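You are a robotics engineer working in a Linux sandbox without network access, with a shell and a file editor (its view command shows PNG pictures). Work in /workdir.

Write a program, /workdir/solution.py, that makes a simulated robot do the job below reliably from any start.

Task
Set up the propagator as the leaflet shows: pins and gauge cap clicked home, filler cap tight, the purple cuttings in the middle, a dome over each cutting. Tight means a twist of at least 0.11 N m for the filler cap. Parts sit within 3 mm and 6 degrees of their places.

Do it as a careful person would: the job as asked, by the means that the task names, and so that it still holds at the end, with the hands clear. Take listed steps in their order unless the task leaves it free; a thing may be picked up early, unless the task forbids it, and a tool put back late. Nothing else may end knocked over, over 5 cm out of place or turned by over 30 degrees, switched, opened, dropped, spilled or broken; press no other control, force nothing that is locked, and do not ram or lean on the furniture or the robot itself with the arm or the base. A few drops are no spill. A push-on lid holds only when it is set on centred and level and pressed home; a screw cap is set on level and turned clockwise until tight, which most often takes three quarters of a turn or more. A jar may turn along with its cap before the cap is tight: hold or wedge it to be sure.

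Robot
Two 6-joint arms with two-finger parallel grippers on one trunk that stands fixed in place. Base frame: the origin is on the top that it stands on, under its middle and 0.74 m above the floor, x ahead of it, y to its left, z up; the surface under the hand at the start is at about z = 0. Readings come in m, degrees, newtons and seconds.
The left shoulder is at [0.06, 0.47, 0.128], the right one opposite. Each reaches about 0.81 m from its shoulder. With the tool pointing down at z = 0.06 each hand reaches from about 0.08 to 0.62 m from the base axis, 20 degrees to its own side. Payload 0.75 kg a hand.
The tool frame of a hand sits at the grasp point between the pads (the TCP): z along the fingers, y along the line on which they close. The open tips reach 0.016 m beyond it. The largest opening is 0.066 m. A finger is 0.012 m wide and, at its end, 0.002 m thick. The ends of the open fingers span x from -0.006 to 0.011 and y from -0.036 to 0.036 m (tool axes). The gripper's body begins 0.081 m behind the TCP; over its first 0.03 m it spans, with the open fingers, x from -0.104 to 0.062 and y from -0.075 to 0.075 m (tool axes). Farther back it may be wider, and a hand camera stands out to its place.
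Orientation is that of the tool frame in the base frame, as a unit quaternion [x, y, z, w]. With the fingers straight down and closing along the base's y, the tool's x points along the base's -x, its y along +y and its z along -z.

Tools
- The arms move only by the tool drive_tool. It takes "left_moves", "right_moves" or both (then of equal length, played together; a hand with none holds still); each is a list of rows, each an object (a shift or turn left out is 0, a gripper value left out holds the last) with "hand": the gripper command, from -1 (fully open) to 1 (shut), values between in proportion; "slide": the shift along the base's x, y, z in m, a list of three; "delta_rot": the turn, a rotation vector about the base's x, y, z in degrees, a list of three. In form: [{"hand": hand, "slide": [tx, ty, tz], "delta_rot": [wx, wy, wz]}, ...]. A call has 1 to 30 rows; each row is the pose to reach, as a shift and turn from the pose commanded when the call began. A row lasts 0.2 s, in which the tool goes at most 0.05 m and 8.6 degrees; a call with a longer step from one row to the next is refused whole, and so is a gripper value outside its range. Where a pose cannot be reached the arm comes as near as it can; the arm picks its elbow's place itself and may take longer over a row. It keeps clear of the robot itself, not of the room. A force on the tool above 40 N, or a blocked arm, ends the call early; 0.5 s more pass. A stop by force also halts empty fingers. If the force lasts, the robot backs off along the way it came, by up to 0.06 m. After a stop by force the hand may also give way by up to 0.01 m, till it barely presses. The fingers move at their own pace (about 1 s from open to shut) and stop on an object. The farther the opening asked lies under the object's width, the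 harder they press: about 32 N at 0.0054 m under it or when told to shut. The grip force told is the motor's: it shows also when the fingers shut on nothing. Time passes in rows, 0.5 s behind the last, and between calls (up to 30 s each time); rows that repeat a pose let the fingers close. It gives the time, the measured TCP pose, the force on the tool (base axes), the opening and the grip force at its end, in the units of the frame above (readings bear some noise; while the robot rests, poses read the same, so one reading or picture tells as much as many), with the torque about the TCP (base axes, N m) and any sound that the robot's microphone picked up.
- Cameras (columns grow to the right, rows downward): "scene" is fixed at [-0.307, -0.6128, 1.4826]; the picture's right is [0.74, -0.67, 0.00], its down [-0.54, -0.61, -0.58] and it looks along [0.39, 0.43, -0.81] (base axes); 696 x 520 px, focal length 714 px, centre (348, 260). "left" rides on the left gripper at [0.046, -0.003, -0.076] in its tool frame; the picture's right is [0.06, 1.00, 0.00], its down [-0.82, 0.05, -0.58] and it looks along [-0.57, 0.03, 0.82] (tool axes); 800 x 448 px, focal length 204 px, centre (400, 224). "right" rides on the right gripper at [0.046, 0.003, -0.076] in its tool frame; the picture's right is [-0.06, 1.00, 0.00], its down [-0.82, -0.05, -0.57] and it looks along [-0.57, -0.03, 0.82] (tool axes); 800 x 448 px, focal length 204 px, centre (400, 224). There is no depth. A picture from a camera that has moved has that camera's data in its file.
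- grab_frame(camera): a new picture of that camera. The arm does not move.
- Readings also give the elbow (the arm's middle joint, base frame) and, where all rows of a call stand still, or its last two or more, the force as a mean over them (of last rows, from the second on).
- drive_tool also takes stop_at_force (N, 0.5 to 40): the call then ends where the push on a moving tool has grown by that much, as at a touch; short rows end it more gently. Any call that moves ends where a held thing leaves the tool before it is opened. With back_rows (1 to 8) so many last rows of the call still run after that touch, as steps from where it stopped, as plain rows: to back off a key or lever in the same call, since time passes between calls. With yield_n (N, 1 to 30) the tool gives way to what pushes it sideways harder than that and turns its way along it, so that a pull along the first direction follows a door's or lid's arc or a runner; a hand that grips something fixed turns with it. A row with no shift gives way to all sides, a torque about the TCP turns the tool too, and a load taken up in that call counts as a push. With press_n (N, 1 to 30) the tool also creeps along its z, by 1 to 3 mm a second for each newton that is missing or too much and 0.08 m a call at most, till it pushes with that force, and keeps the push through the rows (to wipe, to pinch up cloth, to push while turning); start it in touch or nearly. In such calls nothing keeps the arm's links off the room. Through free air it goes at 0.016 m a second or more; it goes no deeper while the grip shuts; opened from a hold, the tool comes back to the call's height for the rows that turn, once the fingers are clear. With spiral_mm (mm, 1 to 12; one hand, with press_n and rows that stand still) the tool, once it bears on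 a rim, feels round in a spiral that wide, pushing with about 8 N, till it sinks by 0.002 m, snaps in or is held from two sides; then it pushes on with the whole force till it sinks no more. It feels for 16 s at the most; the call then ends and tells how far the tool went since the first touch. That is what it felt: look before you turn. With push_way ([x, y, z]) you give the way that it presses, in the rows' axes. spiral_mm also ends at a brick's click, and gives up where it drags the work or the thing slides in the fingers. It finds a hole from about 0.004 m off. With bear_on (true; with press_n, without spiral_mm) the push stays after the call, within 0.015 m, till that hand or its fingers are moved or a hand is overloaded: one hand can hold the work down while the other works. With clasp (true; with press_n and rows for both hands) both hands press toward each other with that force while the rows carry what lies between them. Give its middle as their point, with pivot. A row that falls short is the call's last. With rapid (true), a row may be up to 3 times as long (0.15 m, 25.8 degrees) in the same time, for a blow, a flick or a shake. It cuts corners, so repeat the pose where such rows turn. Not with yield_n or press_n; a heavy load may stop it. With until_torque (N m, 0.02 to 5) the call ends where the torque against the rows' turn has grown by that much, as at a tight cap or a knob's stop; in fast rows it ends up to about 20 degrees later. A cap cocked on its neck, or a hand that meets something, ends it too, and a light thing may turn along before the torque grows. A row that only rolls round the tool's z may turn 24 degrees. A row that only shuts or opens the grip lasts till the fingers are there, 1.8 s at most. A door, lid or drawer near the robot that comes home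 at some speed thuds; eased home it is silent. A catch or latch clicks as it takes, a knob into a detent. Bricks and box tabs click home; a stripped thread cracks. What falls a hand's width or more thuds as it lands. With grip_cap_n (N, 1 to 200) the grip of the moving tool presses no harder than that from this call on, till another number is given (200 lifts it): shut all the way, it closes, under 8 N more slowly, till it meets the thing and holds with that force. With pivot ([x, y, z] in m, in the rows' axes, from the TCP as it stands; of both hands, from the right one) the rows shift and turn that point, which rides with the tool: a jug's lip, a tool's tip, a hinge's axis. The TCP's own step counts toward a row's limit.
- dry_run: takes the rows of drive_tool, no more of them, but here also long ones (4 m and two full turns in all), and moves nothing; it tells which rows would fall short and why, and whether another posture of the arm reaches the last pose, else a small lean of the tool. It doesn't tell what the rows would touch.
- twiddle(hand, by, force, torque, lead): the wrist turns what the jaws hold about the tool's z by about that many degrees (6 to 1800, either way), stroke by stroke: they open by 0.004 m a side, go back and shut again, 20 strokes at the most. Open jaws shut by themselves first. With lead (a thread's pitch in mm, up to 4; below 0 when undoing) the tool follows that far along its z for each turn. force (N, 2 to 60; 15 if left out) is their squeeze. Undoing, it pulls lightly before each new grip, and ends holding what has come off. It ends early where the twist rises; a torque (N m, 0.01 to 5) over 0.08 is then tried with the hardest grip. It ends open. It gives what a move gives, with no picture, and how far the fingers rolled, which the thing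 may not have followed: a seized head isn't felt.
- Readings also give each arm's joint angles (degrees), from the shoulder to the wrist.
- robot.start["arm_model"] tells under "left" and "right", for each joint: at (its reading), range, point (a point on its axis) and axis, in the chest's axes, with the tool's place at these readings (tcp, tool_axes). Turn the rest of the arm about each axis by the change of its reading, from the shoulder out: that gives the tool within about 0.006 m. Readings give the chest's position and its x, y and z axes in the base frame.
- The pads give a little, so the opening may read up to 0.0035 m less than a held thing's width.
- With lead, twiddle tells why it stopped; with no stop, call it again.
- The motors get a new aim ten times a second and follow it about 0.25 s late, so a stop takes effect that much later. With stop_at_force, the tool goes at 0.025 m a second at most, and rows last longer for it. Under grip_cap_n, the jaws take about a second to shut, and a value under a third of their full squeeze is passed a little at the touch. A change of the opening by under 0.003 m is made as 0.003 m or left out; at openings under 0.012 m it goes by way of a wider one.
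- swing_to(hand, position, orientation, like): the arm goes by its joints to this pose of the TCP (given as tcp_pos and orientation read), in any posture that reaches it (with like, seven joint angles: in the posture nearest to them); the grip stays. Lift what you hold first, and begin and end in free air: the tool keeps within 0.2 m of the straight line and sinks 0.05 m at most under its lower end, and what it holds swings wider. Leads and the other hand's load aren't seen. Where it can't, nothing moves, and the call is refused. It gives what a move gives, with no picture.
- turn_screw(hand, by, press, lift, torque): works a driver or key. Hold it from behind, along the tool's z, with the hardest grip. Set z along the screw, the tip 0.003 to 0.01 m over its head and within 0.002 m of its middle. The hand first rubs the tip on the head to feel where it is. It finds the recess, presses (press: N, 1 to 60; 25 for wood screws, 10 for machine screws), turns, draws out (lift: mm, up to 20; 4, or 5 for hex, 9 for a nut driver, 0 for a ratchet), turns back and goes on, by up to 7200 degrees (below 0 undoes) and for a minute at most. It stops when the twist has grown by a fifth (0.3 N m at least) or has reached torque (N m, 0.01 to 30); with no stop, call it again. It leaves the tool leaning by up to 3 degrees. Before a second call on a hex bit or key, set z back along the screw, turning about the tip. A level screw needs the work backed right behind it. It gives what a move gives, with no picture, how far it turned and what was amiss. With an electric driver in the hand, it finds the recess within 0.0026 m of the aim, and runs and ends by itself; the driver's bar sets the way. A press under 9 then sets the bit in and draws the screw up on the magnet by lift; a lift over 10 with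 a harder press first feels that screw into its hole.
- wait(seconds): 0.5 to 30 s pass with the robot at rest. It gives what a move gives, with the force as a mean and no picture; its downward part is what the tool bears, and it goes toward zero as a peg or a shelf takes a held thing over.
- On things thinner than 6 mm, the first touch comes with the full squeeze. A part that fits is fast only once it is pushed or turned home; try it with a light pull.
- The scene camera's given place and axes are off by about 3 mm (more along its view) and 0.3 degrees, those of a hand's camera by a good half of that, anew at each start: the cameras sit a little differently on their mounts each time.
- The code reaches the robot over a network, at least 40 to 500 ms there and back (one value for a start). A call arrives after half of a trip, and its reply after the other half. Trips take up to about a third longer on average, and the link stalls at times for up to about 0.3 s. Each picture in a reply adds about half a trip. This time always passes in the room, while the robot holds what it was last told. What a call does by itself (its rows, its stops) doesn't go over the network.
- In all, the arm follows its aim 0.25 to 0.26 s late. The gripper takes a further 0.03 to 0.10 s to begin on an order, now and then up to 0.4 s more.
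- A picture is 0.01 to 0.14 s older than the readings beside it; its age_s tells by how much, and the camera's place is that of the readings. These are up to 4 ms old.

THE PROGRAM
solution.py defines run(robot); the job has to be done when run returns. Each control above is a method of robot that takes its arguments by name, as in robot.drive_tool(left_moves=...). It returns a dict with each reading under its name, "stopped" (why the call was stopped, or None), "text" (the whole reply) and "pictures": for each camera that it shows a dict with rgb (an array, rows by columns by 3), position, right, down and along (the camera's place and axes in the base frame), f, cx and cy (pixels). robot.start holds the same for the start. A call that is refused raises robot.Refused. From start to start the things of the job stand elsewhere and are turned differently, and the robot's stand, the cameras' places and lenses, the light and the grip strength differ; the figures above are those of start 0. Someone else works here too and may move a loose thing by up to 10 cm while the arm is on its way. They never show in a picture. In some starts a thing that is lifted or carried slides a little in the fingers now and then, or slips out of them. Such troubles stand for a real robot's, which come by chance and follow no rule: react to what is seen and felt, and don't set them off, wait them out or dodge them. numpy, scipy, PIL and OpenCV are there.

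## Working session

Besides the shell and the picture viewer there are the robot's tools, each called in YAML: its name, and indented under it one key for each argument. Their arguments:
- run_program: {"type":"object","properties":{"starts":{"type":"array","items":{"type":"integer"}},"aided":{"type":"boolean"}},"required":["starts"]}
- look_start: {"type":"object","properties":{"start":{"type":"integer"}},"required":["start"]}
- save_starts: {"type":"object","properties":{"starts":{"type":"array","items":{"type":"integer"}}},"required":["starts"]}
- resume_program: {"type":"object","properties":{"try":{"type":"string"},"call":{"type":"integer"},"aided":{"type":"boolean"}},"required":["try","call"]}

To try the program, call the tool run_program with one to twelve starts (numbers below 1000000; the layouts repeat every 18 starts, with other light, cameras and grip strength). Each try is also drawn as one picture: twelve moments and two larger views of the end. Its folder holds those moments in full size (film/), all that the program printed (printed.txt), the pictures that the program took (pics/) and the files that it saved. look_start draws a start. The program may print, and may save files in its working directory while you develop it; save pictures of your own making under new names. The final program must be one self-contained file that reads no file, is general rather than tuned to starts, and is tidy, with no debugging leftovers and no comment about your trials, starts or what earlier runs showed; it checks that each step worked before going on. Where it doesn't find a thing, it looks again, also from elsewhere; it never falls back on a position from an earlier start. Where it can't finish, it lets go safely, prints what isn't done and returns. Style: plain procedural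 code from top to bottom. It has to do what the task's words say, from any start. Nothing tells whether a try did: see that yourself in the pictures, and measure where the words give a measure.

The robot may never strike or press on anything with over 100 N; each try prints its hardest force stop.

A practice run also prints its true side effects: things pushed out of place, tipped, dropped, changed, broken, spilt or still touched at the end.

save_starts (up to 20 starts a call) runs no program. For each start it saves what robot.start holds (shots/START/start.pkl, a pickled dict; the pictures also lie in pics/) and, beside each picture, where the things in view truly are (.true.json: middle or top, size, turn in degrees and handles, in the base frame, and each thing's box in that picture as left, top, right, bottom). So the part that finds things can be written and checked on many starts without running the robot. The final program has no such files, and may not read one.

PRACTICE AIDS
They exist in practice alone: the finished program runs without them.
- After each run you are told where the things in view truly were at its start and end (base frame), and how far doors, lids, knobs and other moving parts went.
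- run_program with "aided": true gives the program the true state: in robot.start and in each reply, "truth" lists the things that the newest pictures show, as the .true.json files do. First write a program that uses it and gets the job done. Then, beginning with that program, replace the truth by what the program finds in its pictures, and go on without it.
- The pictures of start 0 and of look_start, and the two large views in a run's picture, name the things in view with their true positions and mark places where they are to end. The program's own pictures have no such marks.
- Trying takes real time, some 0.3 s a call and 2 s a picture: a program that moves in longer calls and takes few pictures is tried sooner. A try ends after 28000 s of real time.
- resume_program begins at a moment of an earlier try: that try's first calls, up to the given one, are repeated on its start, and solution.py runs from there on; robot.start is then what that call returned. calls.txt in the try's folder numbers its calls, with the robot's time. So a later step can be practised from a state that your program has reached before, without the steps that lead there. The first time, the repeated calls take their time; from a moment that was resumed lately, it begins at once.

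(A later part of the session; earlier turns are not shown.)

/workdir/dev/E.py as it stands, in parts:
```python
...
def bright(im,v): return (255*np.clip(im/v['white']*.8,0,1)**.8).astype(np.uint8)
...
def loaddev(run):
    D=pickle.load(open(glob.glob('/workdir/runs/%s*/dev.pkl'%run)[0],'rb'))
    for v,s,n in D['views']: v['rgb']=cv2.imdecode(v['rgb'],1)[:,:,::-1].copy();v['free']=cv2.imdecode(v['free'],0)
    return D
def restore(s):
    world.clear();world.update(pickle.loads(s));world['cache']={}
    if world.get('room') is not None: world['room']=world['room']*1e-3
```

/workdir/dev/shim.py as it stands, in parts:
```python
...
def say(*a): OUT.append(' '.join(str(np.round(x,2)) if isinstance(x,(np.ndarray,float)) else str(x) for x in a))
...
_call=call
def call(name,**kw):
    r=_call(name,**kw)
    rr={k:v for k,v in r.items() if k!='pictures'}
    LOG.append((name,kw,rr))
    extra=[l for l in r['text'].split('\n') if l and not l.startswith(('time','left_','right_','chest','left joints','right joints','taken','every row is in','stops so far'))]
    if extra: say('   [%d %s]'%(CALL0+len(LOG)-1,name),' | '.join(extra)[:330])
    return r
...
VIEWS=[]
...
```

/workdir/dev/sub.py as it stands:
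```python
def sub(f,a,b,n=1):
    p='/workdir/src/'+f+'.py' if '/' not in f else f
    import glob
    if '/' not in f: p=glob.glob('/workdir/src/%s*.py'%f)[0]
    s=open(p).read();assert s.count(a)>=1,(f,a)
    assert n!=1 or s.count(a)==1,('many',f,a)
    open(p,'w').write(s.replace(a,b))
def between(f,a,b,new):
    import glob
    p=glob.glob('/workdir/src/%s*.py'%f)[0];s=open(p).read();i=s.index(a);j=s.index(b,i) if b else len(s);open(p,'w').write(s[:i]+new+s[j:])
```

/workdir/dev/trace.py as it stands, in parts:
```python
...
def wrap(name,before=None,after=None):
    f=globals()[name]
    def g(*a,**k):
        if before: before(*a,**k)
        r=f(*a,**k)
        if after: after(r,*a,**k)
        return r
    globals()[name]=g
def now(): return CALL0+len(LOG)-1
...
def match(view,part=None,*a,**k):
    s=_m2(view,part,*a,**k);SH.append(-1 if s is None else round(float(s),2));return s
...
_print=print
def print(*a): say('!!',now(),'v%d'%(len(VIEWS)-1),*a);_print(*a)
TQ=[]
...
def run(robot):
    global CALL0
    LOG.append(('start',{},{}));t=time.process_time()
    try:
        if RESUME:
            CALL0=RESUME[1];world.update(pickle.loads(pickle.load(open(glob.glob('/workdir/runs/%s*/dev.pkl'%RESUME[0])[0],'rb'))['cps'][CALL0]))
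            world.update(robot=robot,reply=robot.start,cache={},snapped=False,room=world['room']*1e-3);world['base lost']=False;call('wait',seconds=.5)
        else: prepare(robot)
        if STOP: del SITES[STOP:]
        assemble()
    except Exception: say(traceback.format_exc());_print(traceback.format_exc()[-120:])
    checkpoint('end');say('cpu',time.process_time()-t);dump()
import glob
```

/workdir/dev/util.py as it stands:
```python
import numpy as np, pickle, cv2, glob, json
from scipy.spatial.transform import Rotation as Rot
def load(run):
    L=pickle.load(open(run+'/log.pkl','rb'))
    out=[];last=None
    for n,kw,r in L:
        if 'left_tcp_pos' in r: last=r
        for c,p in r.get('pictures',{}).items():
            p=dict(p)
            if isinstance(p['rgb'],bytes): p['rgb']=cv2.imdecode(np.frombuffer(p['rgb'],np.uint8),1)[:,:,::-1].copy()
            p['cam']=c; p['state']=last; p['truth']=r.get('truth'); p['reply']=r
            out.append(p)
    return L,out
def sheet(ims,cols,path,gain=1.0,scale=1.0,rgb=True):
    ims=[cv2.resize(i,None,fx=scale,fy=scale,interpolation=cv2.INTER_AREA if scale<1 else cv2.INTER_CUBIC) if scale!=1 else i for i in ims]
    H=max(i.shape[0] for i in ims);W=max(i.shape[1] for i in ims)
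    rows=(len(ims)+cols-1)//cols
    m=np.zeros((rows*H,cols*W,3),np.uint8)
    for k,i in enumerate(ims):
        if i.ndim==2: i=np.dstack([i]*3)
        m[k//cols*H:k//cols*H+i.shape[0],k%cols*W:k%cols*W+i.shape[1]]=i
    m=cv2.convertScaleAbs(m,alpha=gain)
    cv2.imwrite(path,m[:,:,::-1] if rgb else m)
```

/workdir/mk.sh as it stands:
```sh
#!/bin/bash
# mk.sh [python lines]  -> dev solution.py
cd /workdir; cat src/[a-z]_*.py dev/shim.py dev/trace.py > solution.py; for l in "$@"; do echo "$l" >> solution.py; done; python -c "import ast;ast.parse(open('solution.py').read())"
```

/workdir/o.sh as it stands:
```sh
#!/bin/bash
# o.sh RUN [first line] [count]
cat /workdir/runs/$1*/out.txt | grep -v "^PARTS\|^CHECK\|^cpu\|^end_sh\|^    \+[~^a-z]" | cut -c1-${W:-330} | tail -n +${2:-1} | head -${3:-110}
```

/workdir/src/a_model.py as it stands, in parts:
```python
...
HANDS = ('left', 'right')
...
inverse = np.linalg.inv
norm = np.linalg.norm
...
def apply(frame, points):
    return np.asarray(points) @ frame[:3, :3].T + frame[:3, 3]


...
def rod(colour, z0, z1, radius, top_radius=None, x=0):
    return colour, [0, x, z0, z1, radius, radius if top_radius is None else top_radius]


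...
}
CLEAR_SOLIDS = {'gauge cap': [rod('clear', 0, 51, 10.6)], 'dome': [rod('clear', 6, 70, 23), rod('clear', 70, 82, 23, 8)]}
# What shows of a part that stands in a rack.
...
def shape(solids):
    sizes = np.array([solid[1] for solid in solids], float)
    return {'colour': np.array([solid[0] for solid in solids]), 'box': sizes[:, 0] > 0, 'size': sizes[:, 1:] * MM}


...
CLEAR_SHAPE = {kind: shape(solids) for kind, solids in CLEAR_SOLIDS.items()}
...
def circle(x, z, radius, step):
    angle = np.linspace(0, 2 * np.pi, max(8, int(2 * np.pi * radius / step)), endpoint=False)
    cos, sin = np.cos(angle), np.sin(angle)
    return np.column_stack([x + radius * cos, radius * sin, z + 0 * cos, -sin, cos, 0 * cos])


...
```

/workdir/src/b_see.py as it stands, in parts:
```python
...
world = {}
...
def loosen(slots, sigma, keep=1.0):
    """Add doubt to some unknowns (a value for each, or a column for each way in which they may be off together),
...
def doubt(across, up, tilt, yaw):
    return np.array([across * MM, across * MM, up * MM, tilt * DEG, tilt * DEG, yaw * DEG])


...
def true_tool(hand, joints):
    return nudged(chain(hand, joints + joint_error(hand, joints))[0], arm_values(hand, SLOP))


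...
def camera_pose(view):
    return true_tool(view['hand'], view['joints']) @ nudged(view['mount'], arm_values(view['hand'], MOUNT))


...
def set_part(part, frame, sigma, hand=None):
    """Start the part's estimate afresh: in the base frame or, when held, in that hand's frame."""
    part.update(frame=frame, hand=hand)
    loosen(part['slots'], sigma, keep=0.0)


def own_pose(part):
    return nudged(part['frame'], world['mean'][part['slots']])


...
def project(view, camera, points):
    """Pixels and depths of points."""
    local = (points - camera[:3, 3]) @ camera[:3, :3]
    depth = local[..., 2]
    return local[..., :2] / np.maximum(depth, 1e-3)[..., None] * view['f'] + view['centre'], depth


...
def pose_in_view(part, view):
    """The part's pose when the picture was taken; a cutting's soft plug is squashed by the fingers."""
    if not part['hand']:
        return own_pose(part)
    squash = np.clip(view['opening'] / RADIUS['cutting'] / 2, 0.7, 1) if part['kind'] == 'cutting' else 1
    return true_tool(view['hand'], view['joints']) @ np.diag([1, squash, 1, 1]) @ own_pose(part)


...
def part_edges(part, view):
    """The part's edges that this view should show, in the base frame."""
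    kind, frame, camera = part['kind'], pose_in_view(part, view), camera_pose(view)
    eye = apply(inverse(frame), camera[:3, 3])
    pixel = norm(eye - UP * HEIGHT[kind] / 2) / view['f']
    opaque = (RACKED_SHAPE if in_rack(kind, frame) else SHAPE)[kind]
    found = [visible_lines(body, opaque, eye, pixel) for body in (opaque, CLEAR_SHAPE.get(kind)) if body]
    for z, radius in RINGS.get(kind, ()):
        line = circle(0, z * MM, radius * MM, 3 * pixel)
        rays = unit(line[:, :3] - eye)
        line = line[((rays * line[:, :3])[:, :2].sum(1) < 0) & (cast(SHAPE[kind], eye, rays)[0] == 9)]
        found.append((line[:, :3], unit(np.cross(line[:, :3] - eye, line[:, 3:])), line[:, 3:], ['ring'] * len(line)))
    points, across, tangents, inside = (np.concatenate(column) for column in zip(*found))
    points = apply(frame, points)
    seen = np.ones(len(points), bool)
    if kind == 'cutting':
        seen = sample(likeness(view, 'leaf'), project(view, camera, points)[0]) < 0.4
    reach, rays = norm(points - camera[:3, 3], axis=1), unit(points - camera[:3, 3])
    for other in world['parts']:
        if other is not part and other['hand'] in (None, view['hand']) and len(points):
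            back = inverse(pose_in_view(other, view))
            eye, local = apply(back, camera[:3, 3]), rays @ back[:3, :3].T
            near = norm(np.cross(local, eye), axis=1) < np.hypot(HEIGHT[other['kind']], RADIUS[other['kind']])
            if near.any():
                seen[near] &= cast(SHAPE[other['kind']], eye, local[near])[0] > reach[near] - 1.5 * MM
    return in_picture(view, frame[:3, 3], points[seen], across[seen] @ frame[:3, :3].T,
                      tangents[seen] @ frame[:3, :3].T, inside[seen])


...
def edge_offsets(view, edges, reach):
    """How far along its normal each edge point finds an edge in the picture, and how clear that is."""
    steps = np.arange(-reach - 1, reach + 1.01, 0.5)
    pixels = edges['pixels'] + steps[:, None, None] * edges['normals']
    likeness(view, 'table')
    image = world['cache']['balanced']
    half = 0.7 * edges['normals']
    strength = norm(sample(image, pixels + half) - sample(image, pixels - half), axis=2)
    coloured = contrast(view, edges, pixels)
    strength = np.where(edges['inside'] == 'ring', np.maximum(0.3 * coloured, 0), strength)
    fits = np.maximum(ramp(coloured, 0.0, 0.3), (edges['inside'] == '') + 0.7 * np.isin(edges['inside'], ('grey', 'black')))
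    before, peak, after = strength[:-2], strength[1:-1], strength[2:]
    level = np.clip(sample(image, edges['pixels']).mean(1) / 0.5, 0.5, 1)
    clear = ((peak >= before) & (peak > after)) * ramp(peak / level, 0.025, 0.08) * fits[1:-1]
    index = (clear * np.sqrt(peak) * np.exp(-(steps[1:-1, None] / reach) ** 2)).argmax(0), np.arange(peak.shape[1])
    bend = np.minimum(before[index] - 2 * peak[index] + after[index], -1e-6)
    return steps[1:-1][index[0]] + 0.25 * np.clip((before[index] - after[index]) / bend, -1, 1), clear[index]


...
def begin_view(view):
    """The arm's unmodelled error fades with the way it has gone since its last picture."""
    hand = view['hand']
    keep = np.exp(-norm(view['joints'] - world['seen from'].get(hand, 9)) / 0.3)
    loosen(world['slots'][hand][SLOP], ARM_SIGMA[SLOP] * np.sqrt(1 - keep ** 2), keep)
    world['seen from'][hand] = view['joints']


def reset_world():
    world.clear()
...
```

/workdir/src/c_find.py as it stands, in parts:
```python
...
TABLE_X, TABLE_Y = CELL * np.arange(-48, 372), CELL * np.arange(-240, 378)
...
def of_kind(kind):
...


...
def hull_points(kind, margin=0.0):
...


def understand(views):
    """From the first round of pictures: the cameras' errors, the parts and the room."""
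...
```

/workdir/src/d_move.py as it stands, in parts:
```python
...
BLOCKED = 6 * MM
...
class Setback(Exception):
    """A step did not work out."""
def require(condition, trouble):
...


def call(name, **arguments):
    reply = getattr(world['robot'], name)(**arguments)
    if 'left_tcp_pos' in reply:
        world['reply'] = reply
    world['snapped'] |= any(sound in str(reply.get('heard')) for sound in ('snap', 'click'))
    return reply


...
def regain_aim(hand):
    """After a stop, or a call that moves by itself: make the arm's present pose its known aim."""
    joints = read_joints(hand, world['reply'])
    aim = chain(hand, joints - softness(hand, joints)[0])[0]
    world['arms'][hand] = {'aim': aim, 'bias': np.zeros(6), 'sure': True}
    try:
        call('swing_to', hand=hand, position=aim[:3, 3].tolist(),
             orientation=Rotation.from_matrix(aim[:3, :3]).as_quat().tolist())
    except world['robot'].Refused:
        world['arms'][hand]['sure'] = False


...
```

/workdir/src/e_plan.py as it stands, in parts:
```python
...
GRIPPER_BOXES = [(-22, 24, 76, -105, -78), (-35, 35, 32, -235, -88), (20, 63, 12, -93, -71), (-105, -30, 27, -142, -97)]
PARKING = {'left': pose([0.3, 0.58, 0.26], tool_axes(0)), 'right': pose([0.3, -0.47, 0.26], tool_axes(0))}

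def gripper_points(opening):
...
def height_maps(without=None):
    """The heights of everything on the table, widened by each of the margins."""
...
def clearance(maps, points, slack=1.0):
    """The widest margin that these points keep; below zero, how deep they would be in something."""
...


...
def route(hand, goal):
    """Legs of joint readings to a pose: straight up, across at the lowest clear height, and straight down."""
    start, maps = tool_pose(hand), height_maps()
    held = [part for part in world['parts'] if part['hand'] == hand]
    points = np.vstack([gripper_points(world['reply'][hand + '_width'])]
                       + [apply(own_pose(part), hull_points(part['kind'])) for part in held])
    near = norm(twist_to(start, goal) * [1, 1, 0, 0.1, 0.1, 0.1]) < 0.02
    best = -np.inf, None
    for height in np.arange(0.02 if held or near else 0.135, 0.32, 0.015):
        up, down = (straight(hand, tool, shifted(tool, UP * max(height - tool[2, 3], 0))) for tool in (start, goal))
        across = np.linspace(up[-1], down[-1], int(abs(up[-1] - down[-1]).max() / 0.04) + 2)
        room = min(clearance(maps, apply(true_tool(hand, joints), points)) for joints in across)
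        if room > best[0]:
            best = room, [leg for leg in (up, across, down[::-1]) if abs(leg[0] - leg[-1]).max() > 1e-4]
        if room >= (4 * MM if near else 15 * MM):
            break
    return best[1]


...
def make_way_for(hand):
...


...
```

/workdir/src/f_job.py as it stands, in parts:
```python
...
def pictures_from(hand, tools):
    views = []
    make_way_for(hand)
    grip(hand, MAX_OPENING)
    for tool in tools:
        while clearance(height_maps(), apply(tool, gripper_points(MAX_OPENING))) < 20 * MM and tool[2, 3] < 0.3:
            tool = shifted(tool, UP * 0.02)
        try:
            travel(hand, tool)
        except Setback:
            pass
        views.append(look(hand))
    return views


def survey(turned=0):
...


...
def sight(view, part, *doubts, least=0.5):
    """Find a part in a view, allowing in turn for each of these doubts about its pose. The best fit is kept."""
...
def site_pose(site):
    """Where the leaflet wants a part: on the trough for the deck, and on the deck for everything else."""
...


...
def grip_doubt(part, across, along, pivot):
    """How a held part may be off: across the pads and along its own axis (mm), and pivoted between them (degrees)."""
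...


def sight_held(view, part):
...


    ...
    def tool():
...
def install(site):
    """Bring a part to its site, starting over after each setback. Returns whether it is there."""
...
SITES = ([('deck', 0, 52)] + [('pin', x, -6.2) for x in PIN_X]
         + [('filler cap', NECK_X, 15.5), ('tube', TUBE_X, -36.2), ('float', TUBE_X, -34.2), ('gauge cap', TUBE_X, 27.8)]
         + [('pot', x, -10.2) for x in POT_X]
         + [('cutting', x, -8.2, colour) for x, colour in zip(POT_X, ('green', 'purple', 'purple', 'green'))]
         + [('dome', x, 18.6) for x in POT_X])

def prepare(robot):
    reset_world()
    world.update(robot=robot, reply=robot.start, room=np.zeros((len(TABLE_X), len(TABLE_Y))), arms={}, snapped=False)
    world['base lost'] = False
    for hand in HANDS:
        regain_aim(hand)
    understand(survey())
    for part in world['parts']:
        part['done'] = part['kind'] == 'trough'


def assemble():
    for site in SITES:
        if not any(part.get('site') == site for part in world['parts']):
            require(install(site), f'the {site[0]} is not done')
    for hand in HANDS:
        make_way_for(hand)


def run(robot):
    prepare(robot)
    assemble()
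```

resume_program:
  try: "023_start0"
  call: 725

```text
start 0: the program ran to its end; ended at 1927 s after 437 calls; force stops 0; side effects: none; picture: runs/025_start0/film.png
truly, at the start (base frame, m): propagator trough middle [0.347, 0.169, 0.03], turned -81.0 degrees; propagator deck middle [0.232, 0.192, 0.013], turned -93.0 degrees; wick pot middle [0.104, -0.061, 0.02], turned 175.0 degrees; green cutting middle [0.261, 0.43, 0.055], turned 91.0 degrees; plant dome middle [0.473, 0.252, 0.046], turned 100.0 degrees; wick pot middle [0.529, -0.087, 0.02], turned -14.0 degrees; purple cutting middle [0.093, 0.285, 0.05], turned 18.0 degrees; plant dome middle [0.473, 0.324, 0.046], turned 101.0 degrees; wick pot middle [0.389, -0.066, 0.02], turned 69.0 degrees; purple cutting middle [0.327, 0.431, 0.055], turned -109.0 degrees; plant dome middle [0.468, 0.164, 0.046], turned 0.0 degrees; wick pot middle [0.502, -0.012, 0.02], turned 94.0 degrees; green cutting middle [0.491, 0.393, 0.05], turned -45.0 degrees; plant dome middle [0.457, 0.074, 0.046], turned -59.0 degrees; gauge tube middle [0.483, -0.184, 0.036], turned 71.0 degrees; gauge float middle [0.403, -0.132, 0.048], turned 90.0 degrees
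truly, at the end (base frame, m): propagator trough middle [0.348, 0.169, 0.03], turned -81.0 degrees; propagator deck middle [0.348, 0.169, 0.065], turned -81.0 degrees; wick pot middle [0.362, 0.082, 0.062], turned -176.0 degrees; green cutting middle [0.335, 0.255, 0.096], turned 54.0 degrees; plant dome middle [0.335, 0.255, 0.117], turned 95.0 degrees; wick pot middle [0.353, 0.14, 0.062], turned 41.0 degrees; purple cutting middle [0.354, 0.139, 0.096], turned 28.0 degrees; plant dome middle [0.362, 0.083, 0.117], turned 64.0 degrees; wick pot middle [0.344, 0.197, 0.062], turned 112.0 degrees; purple cutting middle [0.344, 0.197, 0.096], turned -161.0 degrees; plant dome middle [0.344, 0.197, 0.117], turned -21.0 degrees; wick pot middle [0.335, 0.255, 0.062], turned -80.0 degrees; green cutting middle [0.361, 0.082, 0.096], turned -171.0 degrees; plant dome middle [0.353, 0.14, 0.117], turned -65.0 degrees; gauge tube middle [0.369, 0.037, 0.052], turned 166.0 degrees; gauge float middle [0.369, 0.036, 0.063], turned 65.0 degrees
the dome is not in the fingers; trying again
the dome does not sit right; trying again
the dome is not where it was; trying again
the dome does not sit right; trying again
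```

```bash
cd /workdir && W=180 ./o.sh 025 1 75
```

```text
== INSTALL ('cutting', -87, -8.2, 'green')
PLAN 728 v0 cutting@[263 428  54] left take yaw-14 tilt0 put yaw-51 tilt0 
  shut 24.6 3.9
  v4 leaves 0.99 [-1 -3]
  v5 leaves 0.99 [-1 -3]
  lined 756 v5 [-0.31  0.29 42.61]
  lower 3.0 off [ 0.63 -0.36  1.69]
  MISFIT 766 v7 cutting [0.17 0.01 0.02] [0.   0.94]
== INSTALL ('cutting', -29, -8.2, 'purple')
PLAN 768 v8 cutting@[329 428  54] left take yaw-14 tilt0 put yaw-66 tilt0 
  shut 23.9 5.3
  lined 800 v13 [-0.24 -0.53 42.52]
  lower 3.0 off [0.28 0.16 3.19]
  MISFIT 810 v15 cutting [0.1  0.02 0.  ] [0.88 0.  ]
== INSTALL ('cutting', 29, -8.2, 'purple')
PLAN 812 v16 cutting@[ 94 285  50] left take yaw-75 tilt0 put yaw-66 tilt0 
  shut 25.0 3.9
  lined 839 v21 [-0.25  0.28 43.15]
  lower 3.0 off [0.16 1.03 2.57]
  MISFIT 849 v23 cutting [0.23 0.06 0.01] [0.92 0.  ]
== INSTALL ('cutting', 87, -8.2, 'green')
PLAN 851 v24 cutting@[494 389  50] left take yaw45 tilt0 put yaw-81 tilt0 
  shut 24.6 3.9
  lined 879 v29 [ 0.25  0.45 44.4 ]
  lower 3.0 off [ 1.05 -0.09  2.72]
  MISFIT 889 v31 cutting [0.12 0.06 0.01] [0.   0.91]
== INSTALL ('dome', -87, 18.6)
PLAN 891 v32 dome@[474 249  46] left take yaw-30 tilt0 put yaw-36 tilt0 
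  shut 12.8 13.0
  v35 held dome [0.54, 0.54, 0.52, 0.52]  [ 0. -0.  0.] [0. 0. 0.]
  v36 held dome [0.53, 0.53, 0.55, 0.52]  [ 0.3 -0.  -0.2] [0.  0.1 0. ]
  lined 914 v36 [ 0.31  0.05 76.49]
  lower 18.0 off [-0.18 -0.08 17.96]
  v37 held dome [0.5, 0.5, 0.53, 0.32]  [ 0.  -0.   0.1] [-0. -0.  0.]
  lined 920 v37 [-0.09  0.08 17.58]
  lower 1.0 off [-0.17 -0.32  0.59]
  v38 held dome [0.28, 0.28, 0.32, 0.47] FAIL [0. 0. 0.] [0. 0. 0.]
!! 924 v38 the dome is not in the fingers; trying again
SEARCH 934 v40 dome {}
  after search ['dome@[469 161  46]', 'dome@[456  71  46]', 'dome@[475 321  46]', 'dome@[475 249  46]'] []
PLAN 949 v44 dome@[475 249  46] left take yaw-29 tilt0 put yaw-36 tilt0 
  shut 12.8 14.9
  v47 held dome [0.51, 0.51, 0.49, 0.5]  [-0.1 -0.1 -0.1] [ 0.1 -0.1 -0. ]
  v48 held dome [0.53, 0.53, 0.52, 0.53]  [ 0.4 -0.1  0. ] [ 0.1  0.1 -0. ]
  lined 971 v48 [ 0.41  0.31 78.28]
  lower 18.0 off [-0.11  0.78 18.19]
  v49 held dome [0.42, 0.42, 0.38, 0.33]  [-0.4 -0.   0. ] [-0.  -0.2 -0. ]
  lined 978 v49 [ 0.19  0.8  17.81]
  lower 1.0 off [0.14 0.56 0.77]
  v50 held dome [0.36, 0.36, 0.39, 0.54]  [-0.3 -0.   0.1] [ 0.  -0.2 -0. ]
  v51 see dome [0.39, 0.4, 0.31, 0.38] FAIL [0. 0. 0.] [0. 0. 0.]
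!! 987 v51 the dome does not sit right; trying again
SEARCH 987 v52 dome {}
  after search ['dome@[469 161  46]', 'dome@[456  71  46]', 'dome@[475 321  46]', 'dome@[337 253 117]'] []
PLAN 1002 v56 dome@[337 253 117] left take yaw-45 tilt1 put yaw-36 tilt0 
  v56 see dome [0.34, 0.35, 0.35] FAIL [0. 0. 0.] [0. 0. 0.]
!! 1006 v56 the dome is not where it was; trying again
SEARCH 1008 v57 dome {}
  after search ['dome@[469 161  46]', 'dome@[456  71  46]', 'dome@[475 321  46]', 'dome@[336 253 117]'] []
== INSTALL ('dome', -29, 18.6)
PLAN 1023 v61 dome@[469 161  46] left take yaw-30 tilt0 put yaw-51 tilt0 
  shut 12.8 15.6
  v64 held dome [0.5, 0.5, 0.49, 0.51]  [ 0.1 -0.1  0.1] [0.  0.1 0. ]
  v65 held dome [0.5, 0.5, 0.54, 0.53]  [-0.2 -0.1 -0.1] [ 0.  -0.1 -0. ]
  lined 1045 v65 [ 0.43  0.87 79.01]
  lower 18.0 off [-0.06  0.76 18.36]
  v66 held dome [0.46, 0.46, 0.41, 0.41]  [-0.6  0.1  0.1] [-0.1 -0.3 -0. ]
  v67 held dome [0.4, 0.4, 0.43, 0.42]  [-0.2  0.1  0.1] [-0.  -0.1  0. ]
  lined 1058 v67 [ 0.45  0.1  15.58]
  lower 1.0 off [0.86 0.47 1.65]
  v68 held dome [0.24, 0.24, 0.34, 0.64]  [ 1.1  1.4 10.5] [-0.8  3.6 -0.1]
  v69 see dome [0.4, 0.4, 0.53, 0.51]  [ 0.5  1.7 -2.9] [1.9 0.9 0. ]
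!! 1066 v69 the dome does not sit right; trying again
SEARCH 1066 v70 dome {}
  after search ['dome@[456  71  46]', 'dome@[475 321  46]', 'dome@[335 253 116]', 'dome@[345 196 119]'] []
```

```bash
cd /workdir/dev && export OPENBLAS_NUM_THREADS=1 && python show.py 025 4 330 33:dome:75:f45 34:dome:75:f45 36:dome:60:f45 37:dome:60:f45 38:dome:60:f45 51:dome:60:f45 52:dome:50:f45 53:dome:50:f45 66:dome:60:f45 68:dome:60:f45 69:dome:60:f45 70:dome:50:f45
```

```text
(no output)
```

View /workdir/v/a.png

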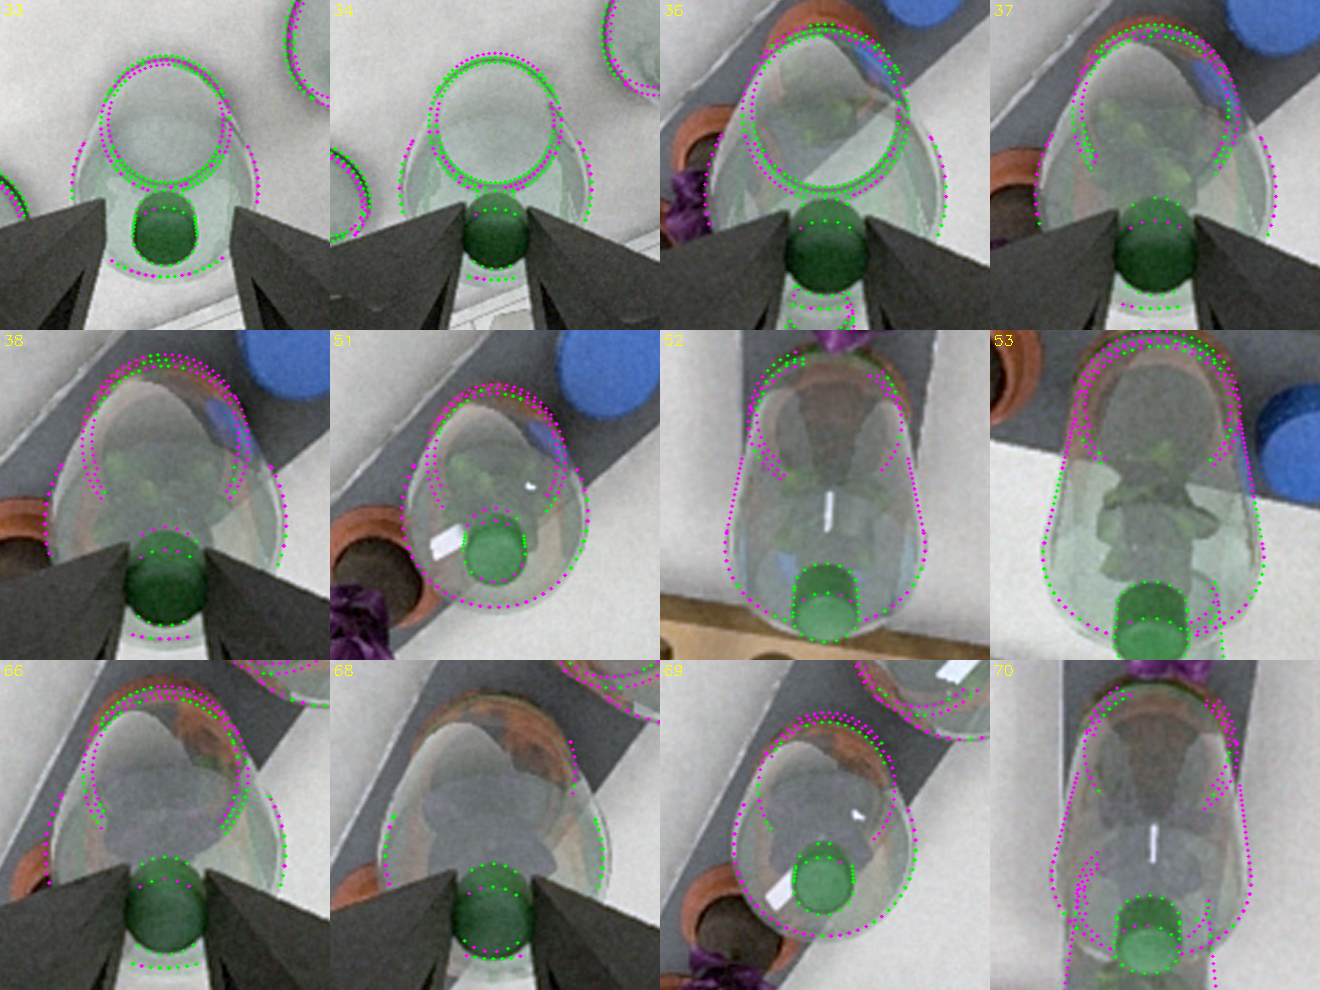

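View /workdir/runs/025_start0/film.png

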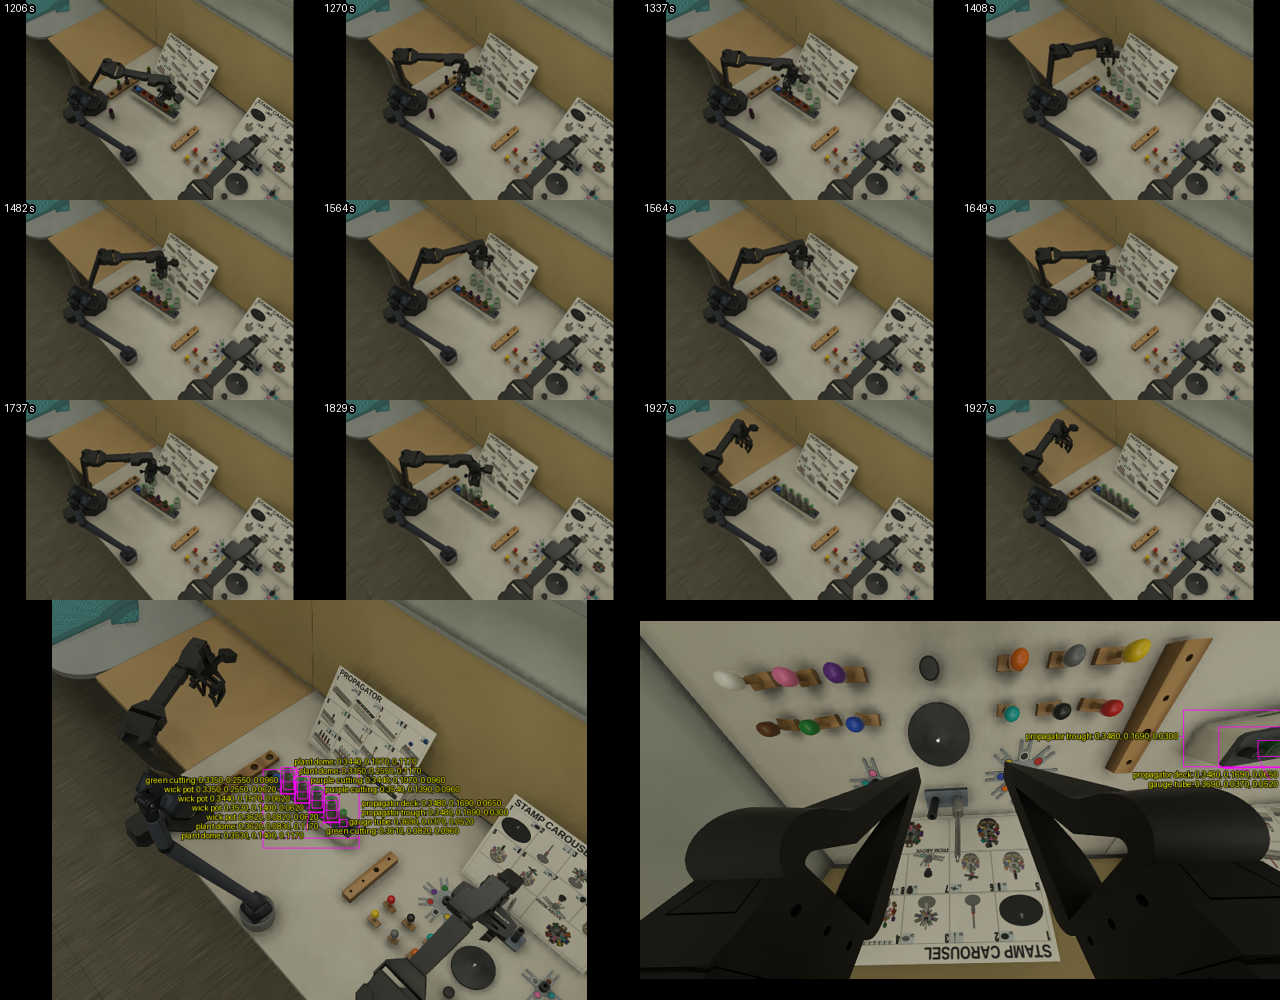

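```bash
cd /workdir/dev && export OPENBLAS_NUM_THREADS=1 && cat > t22.py <<'E'
from E import *
D=loaddev('025');ims=[]
prof=eval(sys.argv[1])
CLEAR_SHAPE['dome']=shape([rod('clear',a[0],b[0],a[1],b[1]) for a,b in zip(prof,prof[1:])])
def ov(v,p,size=420):
    u,d=project(v,camera_pose(v),apply(pose_in_view(p,v),[[0,0,.05]]));u=u[0];r=.05*v['f']/d[0];S=size/2/r
    M=np.array([[S,0,size/2-S*u[0]],[0,S,size/2-S*u[1]]]);im=cv2.warpAffine(v['rgb'],M,(size,size),flags=cv2.INTER_CUBIC)
    im=(255*np.clip((im/v['white']-.25)*1.15,0,1)).astype(np.uint8)
    e=part_edges(p,v);off,cl=edge_offsets(v,e,1.5)
    for u,o,k in zip(e['pixels'],off,cl): cv2.circle(im,tuple(np.round((u*S+M[:,2])*16).astype(int)),16,(0,160,0) if k>.5 and abs(o)<1 else (255,0,255),-1,cv2.LINE_AA,4)
    return im
for n in (40,41,42,43,33,34):
    restore(D['views'][44 if n>35 else n][1]);v=D['views'][n][0]
    p=min(of_kind('dome'),key=lambda p:norm(pose_in_view(p,v)[:2,3]-[.475,.249]));begin_view(v);loosen(p['slots'],doubt(.3,.05,.05,0));print(n,match(v,p,rough=False));ims.append(ov(v,p))
sheet(ims,3,'/workdir/v/a.png')
E
python t22.py "[(6,23),(60,23),(70,21),(77,16),(82,7)]"
```

```text
40 0.7329879239598284
41 0.8337141757342391
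42 0.6809113783922457
43 0.6375277423713492
33 0.664418751740208
34 0.7225326338851467
```

View /workdir/v/a.png

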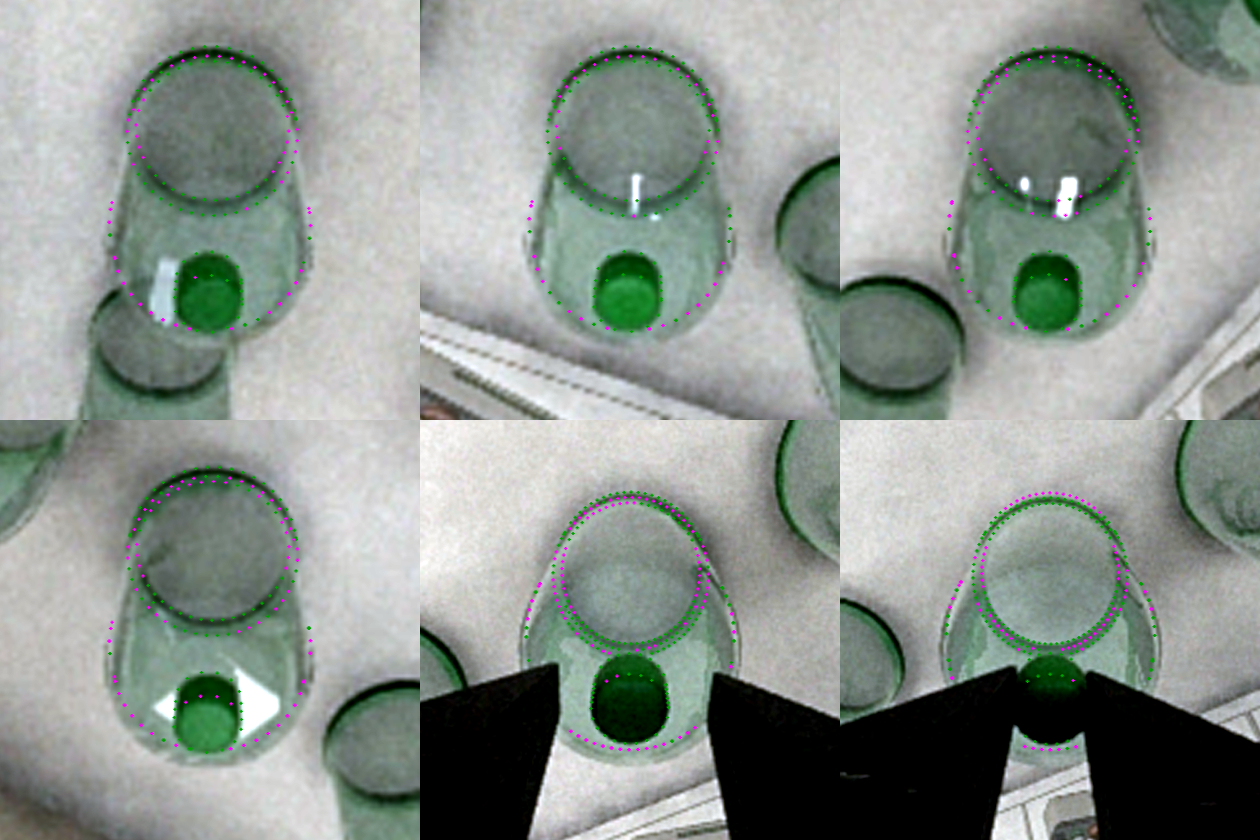

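```bash
cd /workdir/dev && export OPENBLAS_NUM_THREADS=1 && python - <<'E'
from sub import *
sub('a_',"'dome': [rod('clear', 6, 70, 23), rod('clear', 70, 82, 23, 8)]}","\n                'dome': [rod('clear', 6, 67, 22.9), rod('clear', 67, 75, 22.9, 20), rod('clear', 75, 82, 20, 8)]}")
sub('a_',"10.6)], \n","10.6)],\n")
sub('b_',"np.isin(edges['inside'], ('grey', 'black'))","np.isin(edges['inside'], ('grey', 'black', 'clear'))")
sub('b_','''< 0.4
''','''< 0.4
    if kind == 'dome' and 0.05 < frame[2, 3] < 0.11:
        seen = points[:, 2] > frame[2, 3] + 0.02
''')
sub('b_','''    """The part's edges that this view should show, in the base frame."""''','''    """The part's edges that this view should show. Leaves hide a plug, and a dome's rim is lost against its pot."""''')
E
cat > t23.py <<'E'
from E import *
D=loaddev('025');ims=[]
def ov(v,p,size=315):
    u,d=project(v,camera_pose(v),apply(pose_in_view(p,v),[[0,0,.055]]));u=u[0];r=.045*v['f']/d[0];S=size/2/r
    M=np.array([[S,0,size/2-S*u[0]],[0,S,size/2-S*u[1]]]);im=bright(cv2.warpAffine(v['rgb'],M,(size,size),flags=cv2.INTER_CUBIC),v)
    e=part_edges(p,v);off,cl=edge_offsets(v,e,1.5)
    for u,o,k in zip(e['pixels'],off,cl): cv2.circle(im,tuple(np.round((u*S+M[:,2])*16).astype(int)),16,(0,255,0) if k>.5 and abs(o)<1 else (255,0,255),-1,cv2.LINE_AA,4)
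    return im
for grp in ((34,35,36,37,38),(63,64,65,66,67,68)):
  held=None
  for n in grp:
    restore(D['views'][n][1]);v=D['views'][n][0];p=[p for p in world['parts'] if p['hand']][0]
    if held is not None: set_part(p,held,np.zeros(6),'left');loosen(p['slots'],grip_doubt(p,.3,.3,.5))
    r=sight_held(v,p);s=match(v,p,least=2,rough=False);print(n,r,round(s,2),own_pose(p)[:3,3]*1e3,own_pose(p)[:3,2]*57);held=own_pose(p)
    if n in(34,36,37,38,68): ims.append(ov(v,p))
for n,y in((51,.253),(69,.196),(52,.253)):
    restore(D['views'][51 if n==52 else n][1]);v=D['views'][n][0];p=min(of_kind('dome'),key=lambda p:norm(own_pose(p)[:2,3]-[.34,y]));site=SITES[-4 if y>.22 else -3]
    set_part(p,site_pose(site),doubt(.7,.5,1,.5));r=sight(v,p,doubt(0.3, 0.5, 0.3, 0.2), doubt(0.7, 4, 1.5, 0.5), doubt(4, 4, 5, 2), least=0.4)
    o=inverse(site_pose(site))@own_pose(p);print(n,r,match(v,p,least=2,rough=False),o[:3,3]*1e3,o[:3,2]*57);ims.append(ov(v,p))
sheet(ims,4,'/workdir/v/a.png')
E
python t23.py
```

```text
34 True 0.7 [ 4.63  0.16 98.58] [  0.05  -0.02 -57.  ]
35 True 0.56 [ 4.92  0.09 98.21] [  0.     0.07 -57.  ]
36 True 0.55 [ 5.23  0.17 97.84] [ -0.06   0.08 -57.  ]
37 True 0.76 [ 5.42  0.56 98.27] [ -0.13  -0.11 -57.  ]
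38 True 0.62 [ 3.5   0.91 97.86] [  0.93  -0.3  -56.99]
63 True 0.72 [ 3.45 -0.01 98.19] [  0.31  -0.04 -57.  ]
64 True 0.52 [ 3.61 -0.05 98.09] [  0.25   0.02 -57.  ]
65 True 0.54 [ 3.34 -0.1  97.92] [  0.27   0.06 -57.  ]
66 True 0.82 [ 3.32  0.7  98.18] [  0.39  -0.32 -57.  ]
67 True 0.85 [ 2.98  1.2  98.08] [  0.57  -0.56 -56.99]
68 True 0.81 [ 3.2   1.09 98.03] [  0.56  -0.53 -56.99]
51 True 0.7174474211710165 [0.66 0.78 0.57] [-0.28  0.13 57.  ]
69 True 0.6387751565131785 [0.61 1.16 2.23] [-0.31 -0.23 57.  ]
52 True 0.8634540647521654 [ 0.17 -1.46  0.16] [-0.23  1.58 56.98]
```

View /workdir/v/a.png

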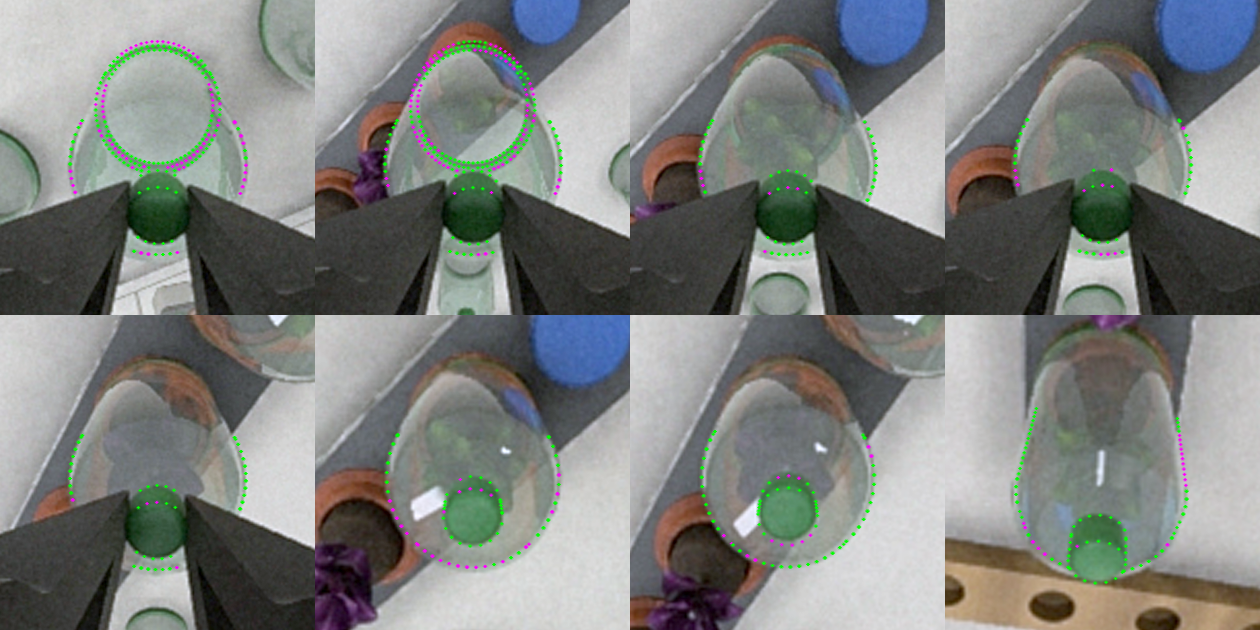

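```bash
cd /workdir/dev && export OPENBLAS_NUM_THREADS=1 && python - <<'E'
from sub import *
sub('d_','''    reply = getattr(world['robot'], name)(**arguments)
''','''    try:
        reply = getattr(world['robot'], name)(**arguments)
    except world['robot'].Refused as refusal:
        raise Setback(f'{name} was refused ({refusal})')
''')
sub('d_','''    except world['robot'].Refused:
        world['arms']''','''    except Setback:
        world['arms']''')
sub('e_','''    except world['robot'].Refused:
''','''    except Setback:
''')
sub('e_','''    for height in np.arange(0.02 if held or near else 0.135, 0.32, 0.015):
''','''    hang = max(tool[2, 3] - apply(tool, points)[:, 2].min() for tool in (start, goal))
    for height in np.arange(0.02 if near else TRANSIT + hang, 0.32, 0.015):
''')
sub('e_',"PARKING = ","# Whatever travels keeps above the tallest loose thing, which may have been moved.\nTRANSIT = 0.112\nPARKING = ")
between('f_','def prepare(',None,'''def prepare(robot):
    """Look over the table until the deck and the trough are found."""
    for turned in (0, 25, -25):
        reset_world()
        world.update(robot=robot, room=np.zeros((len(TABLE_X), len(TABLE_Y))), arms={}, snapped=False)
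        world['base lost'] = False
        call('wait', seconds=0.5)
        for hand in HANDS:
            regain_aim(hand)
        understand(survey(turned))
        if of_kind('deck') and of_kind('trough'):
            of_kind('trough')[0]['done'] = True
            return
    raise Setback('the deck and the trough are not to be found')


def open_sites():
    return [site for site in SITES if not any(part.get('site') == site and part['done'] for part in world['parts'])]


def assemble():
    for site in open_sites():
        require(install(site), f'the {site[0]} cannot be put in its place')


def withdraw():
    for step in (free_hands, lambda: make_way_for('left'), lambda: make_way_for('right')):
        try:
            step()
        except Setback as trouble:
            print(trouble)


def run(robot):
    try:
        prepare(robot)
        assemble()
    except Setback as trouble:
        print(trouble)
    withdraw()
    print('not done: ' + ', '.join(site[0] for site in open_sites()) if open_sites() else 'the propagator is set up')
''')
s=open('trace.py').read()
s=s.replace("        assemble()\n    except Exception: say(traceback.format_exc());_print(traceback.format_exc()[-120:])\n","        assemble();withdraw();_print('ALL DONE')\n    except Setback as e: print(e);withdraw()\n    except Exception: say(traceback.format_exc());_print(traceback.format_exc()[-120:])\n")
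s=s.replace("def print(*a): say('!!',now(),'v%d'%(len(VIEWS)-1),*a);_print(*a)","def print(*a): say('!!',now(),'v%d'%(len(VIEWS)-1),*a)")
s+='''
def legcheck(r,hand,goal):
    if r is None or not CHECKLEGS: return
    maps=height_maps();pts=np.vstack([gripper_points(world['reply'][hand+'_width'])]+[apply(own_pose(p),hull_points(p['kind'])) for p in world['parts'] if p['hand']==hand])
    c=[min(clearance(maps,apply(true_tool(hand,j),pts),0.) for j in leg[1:]) for leg in r]
    if c and min(c)<0: say('  LEG',now(),hand,np.array(c)*1e3)
CHECKLEGS=0
_travel=travel
def travel(hand,goal):
    global CHECKLEGS
    CHECKLEGS=1
    try: _travel(hand,goal)
    finally: CHECKLEGS=0
wrap('route',None,legcheck)
'''
open('trace.py','w').write(s)
s=open('shim.py').read()
s=s.replace("    r=_call(name,**kw)\n","    try: r=_call(name,**kw)\n    except Setback as e: say('   REFUSED',str(e)[:200]);raise\n")
open('shim.py','w').write(s)
E
cd ..; ./mk.sh; cat > sm.sh <<'E'
#!/bin/bash
# sm.sh RUN : one-screen summary of each start of a run
for d in /workdir/runs/$1*/; do echo "#### $(basename $d) $(grep -c '^== INSTALL' $d/out.txt) sites; last: $(grep '^== INSTALL' $d/out.txt | tail -1 | cut -c11-40) $(grep -o "MISSING.*" $d/out.txt | head -1) $(grep '^cpu' $d/out.txt | tail -1)"; grep "^!!\|REFUSED\|Error\|drive_tool\]\|swing_to\]\|BLOCKED\|LEG" $d/out.txt | grep -v "heard: snap$" | cut -c1-${W:-130} | head -${2:-8}; done
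E
chmod +x sm.sh
```

```text
(no output)
```

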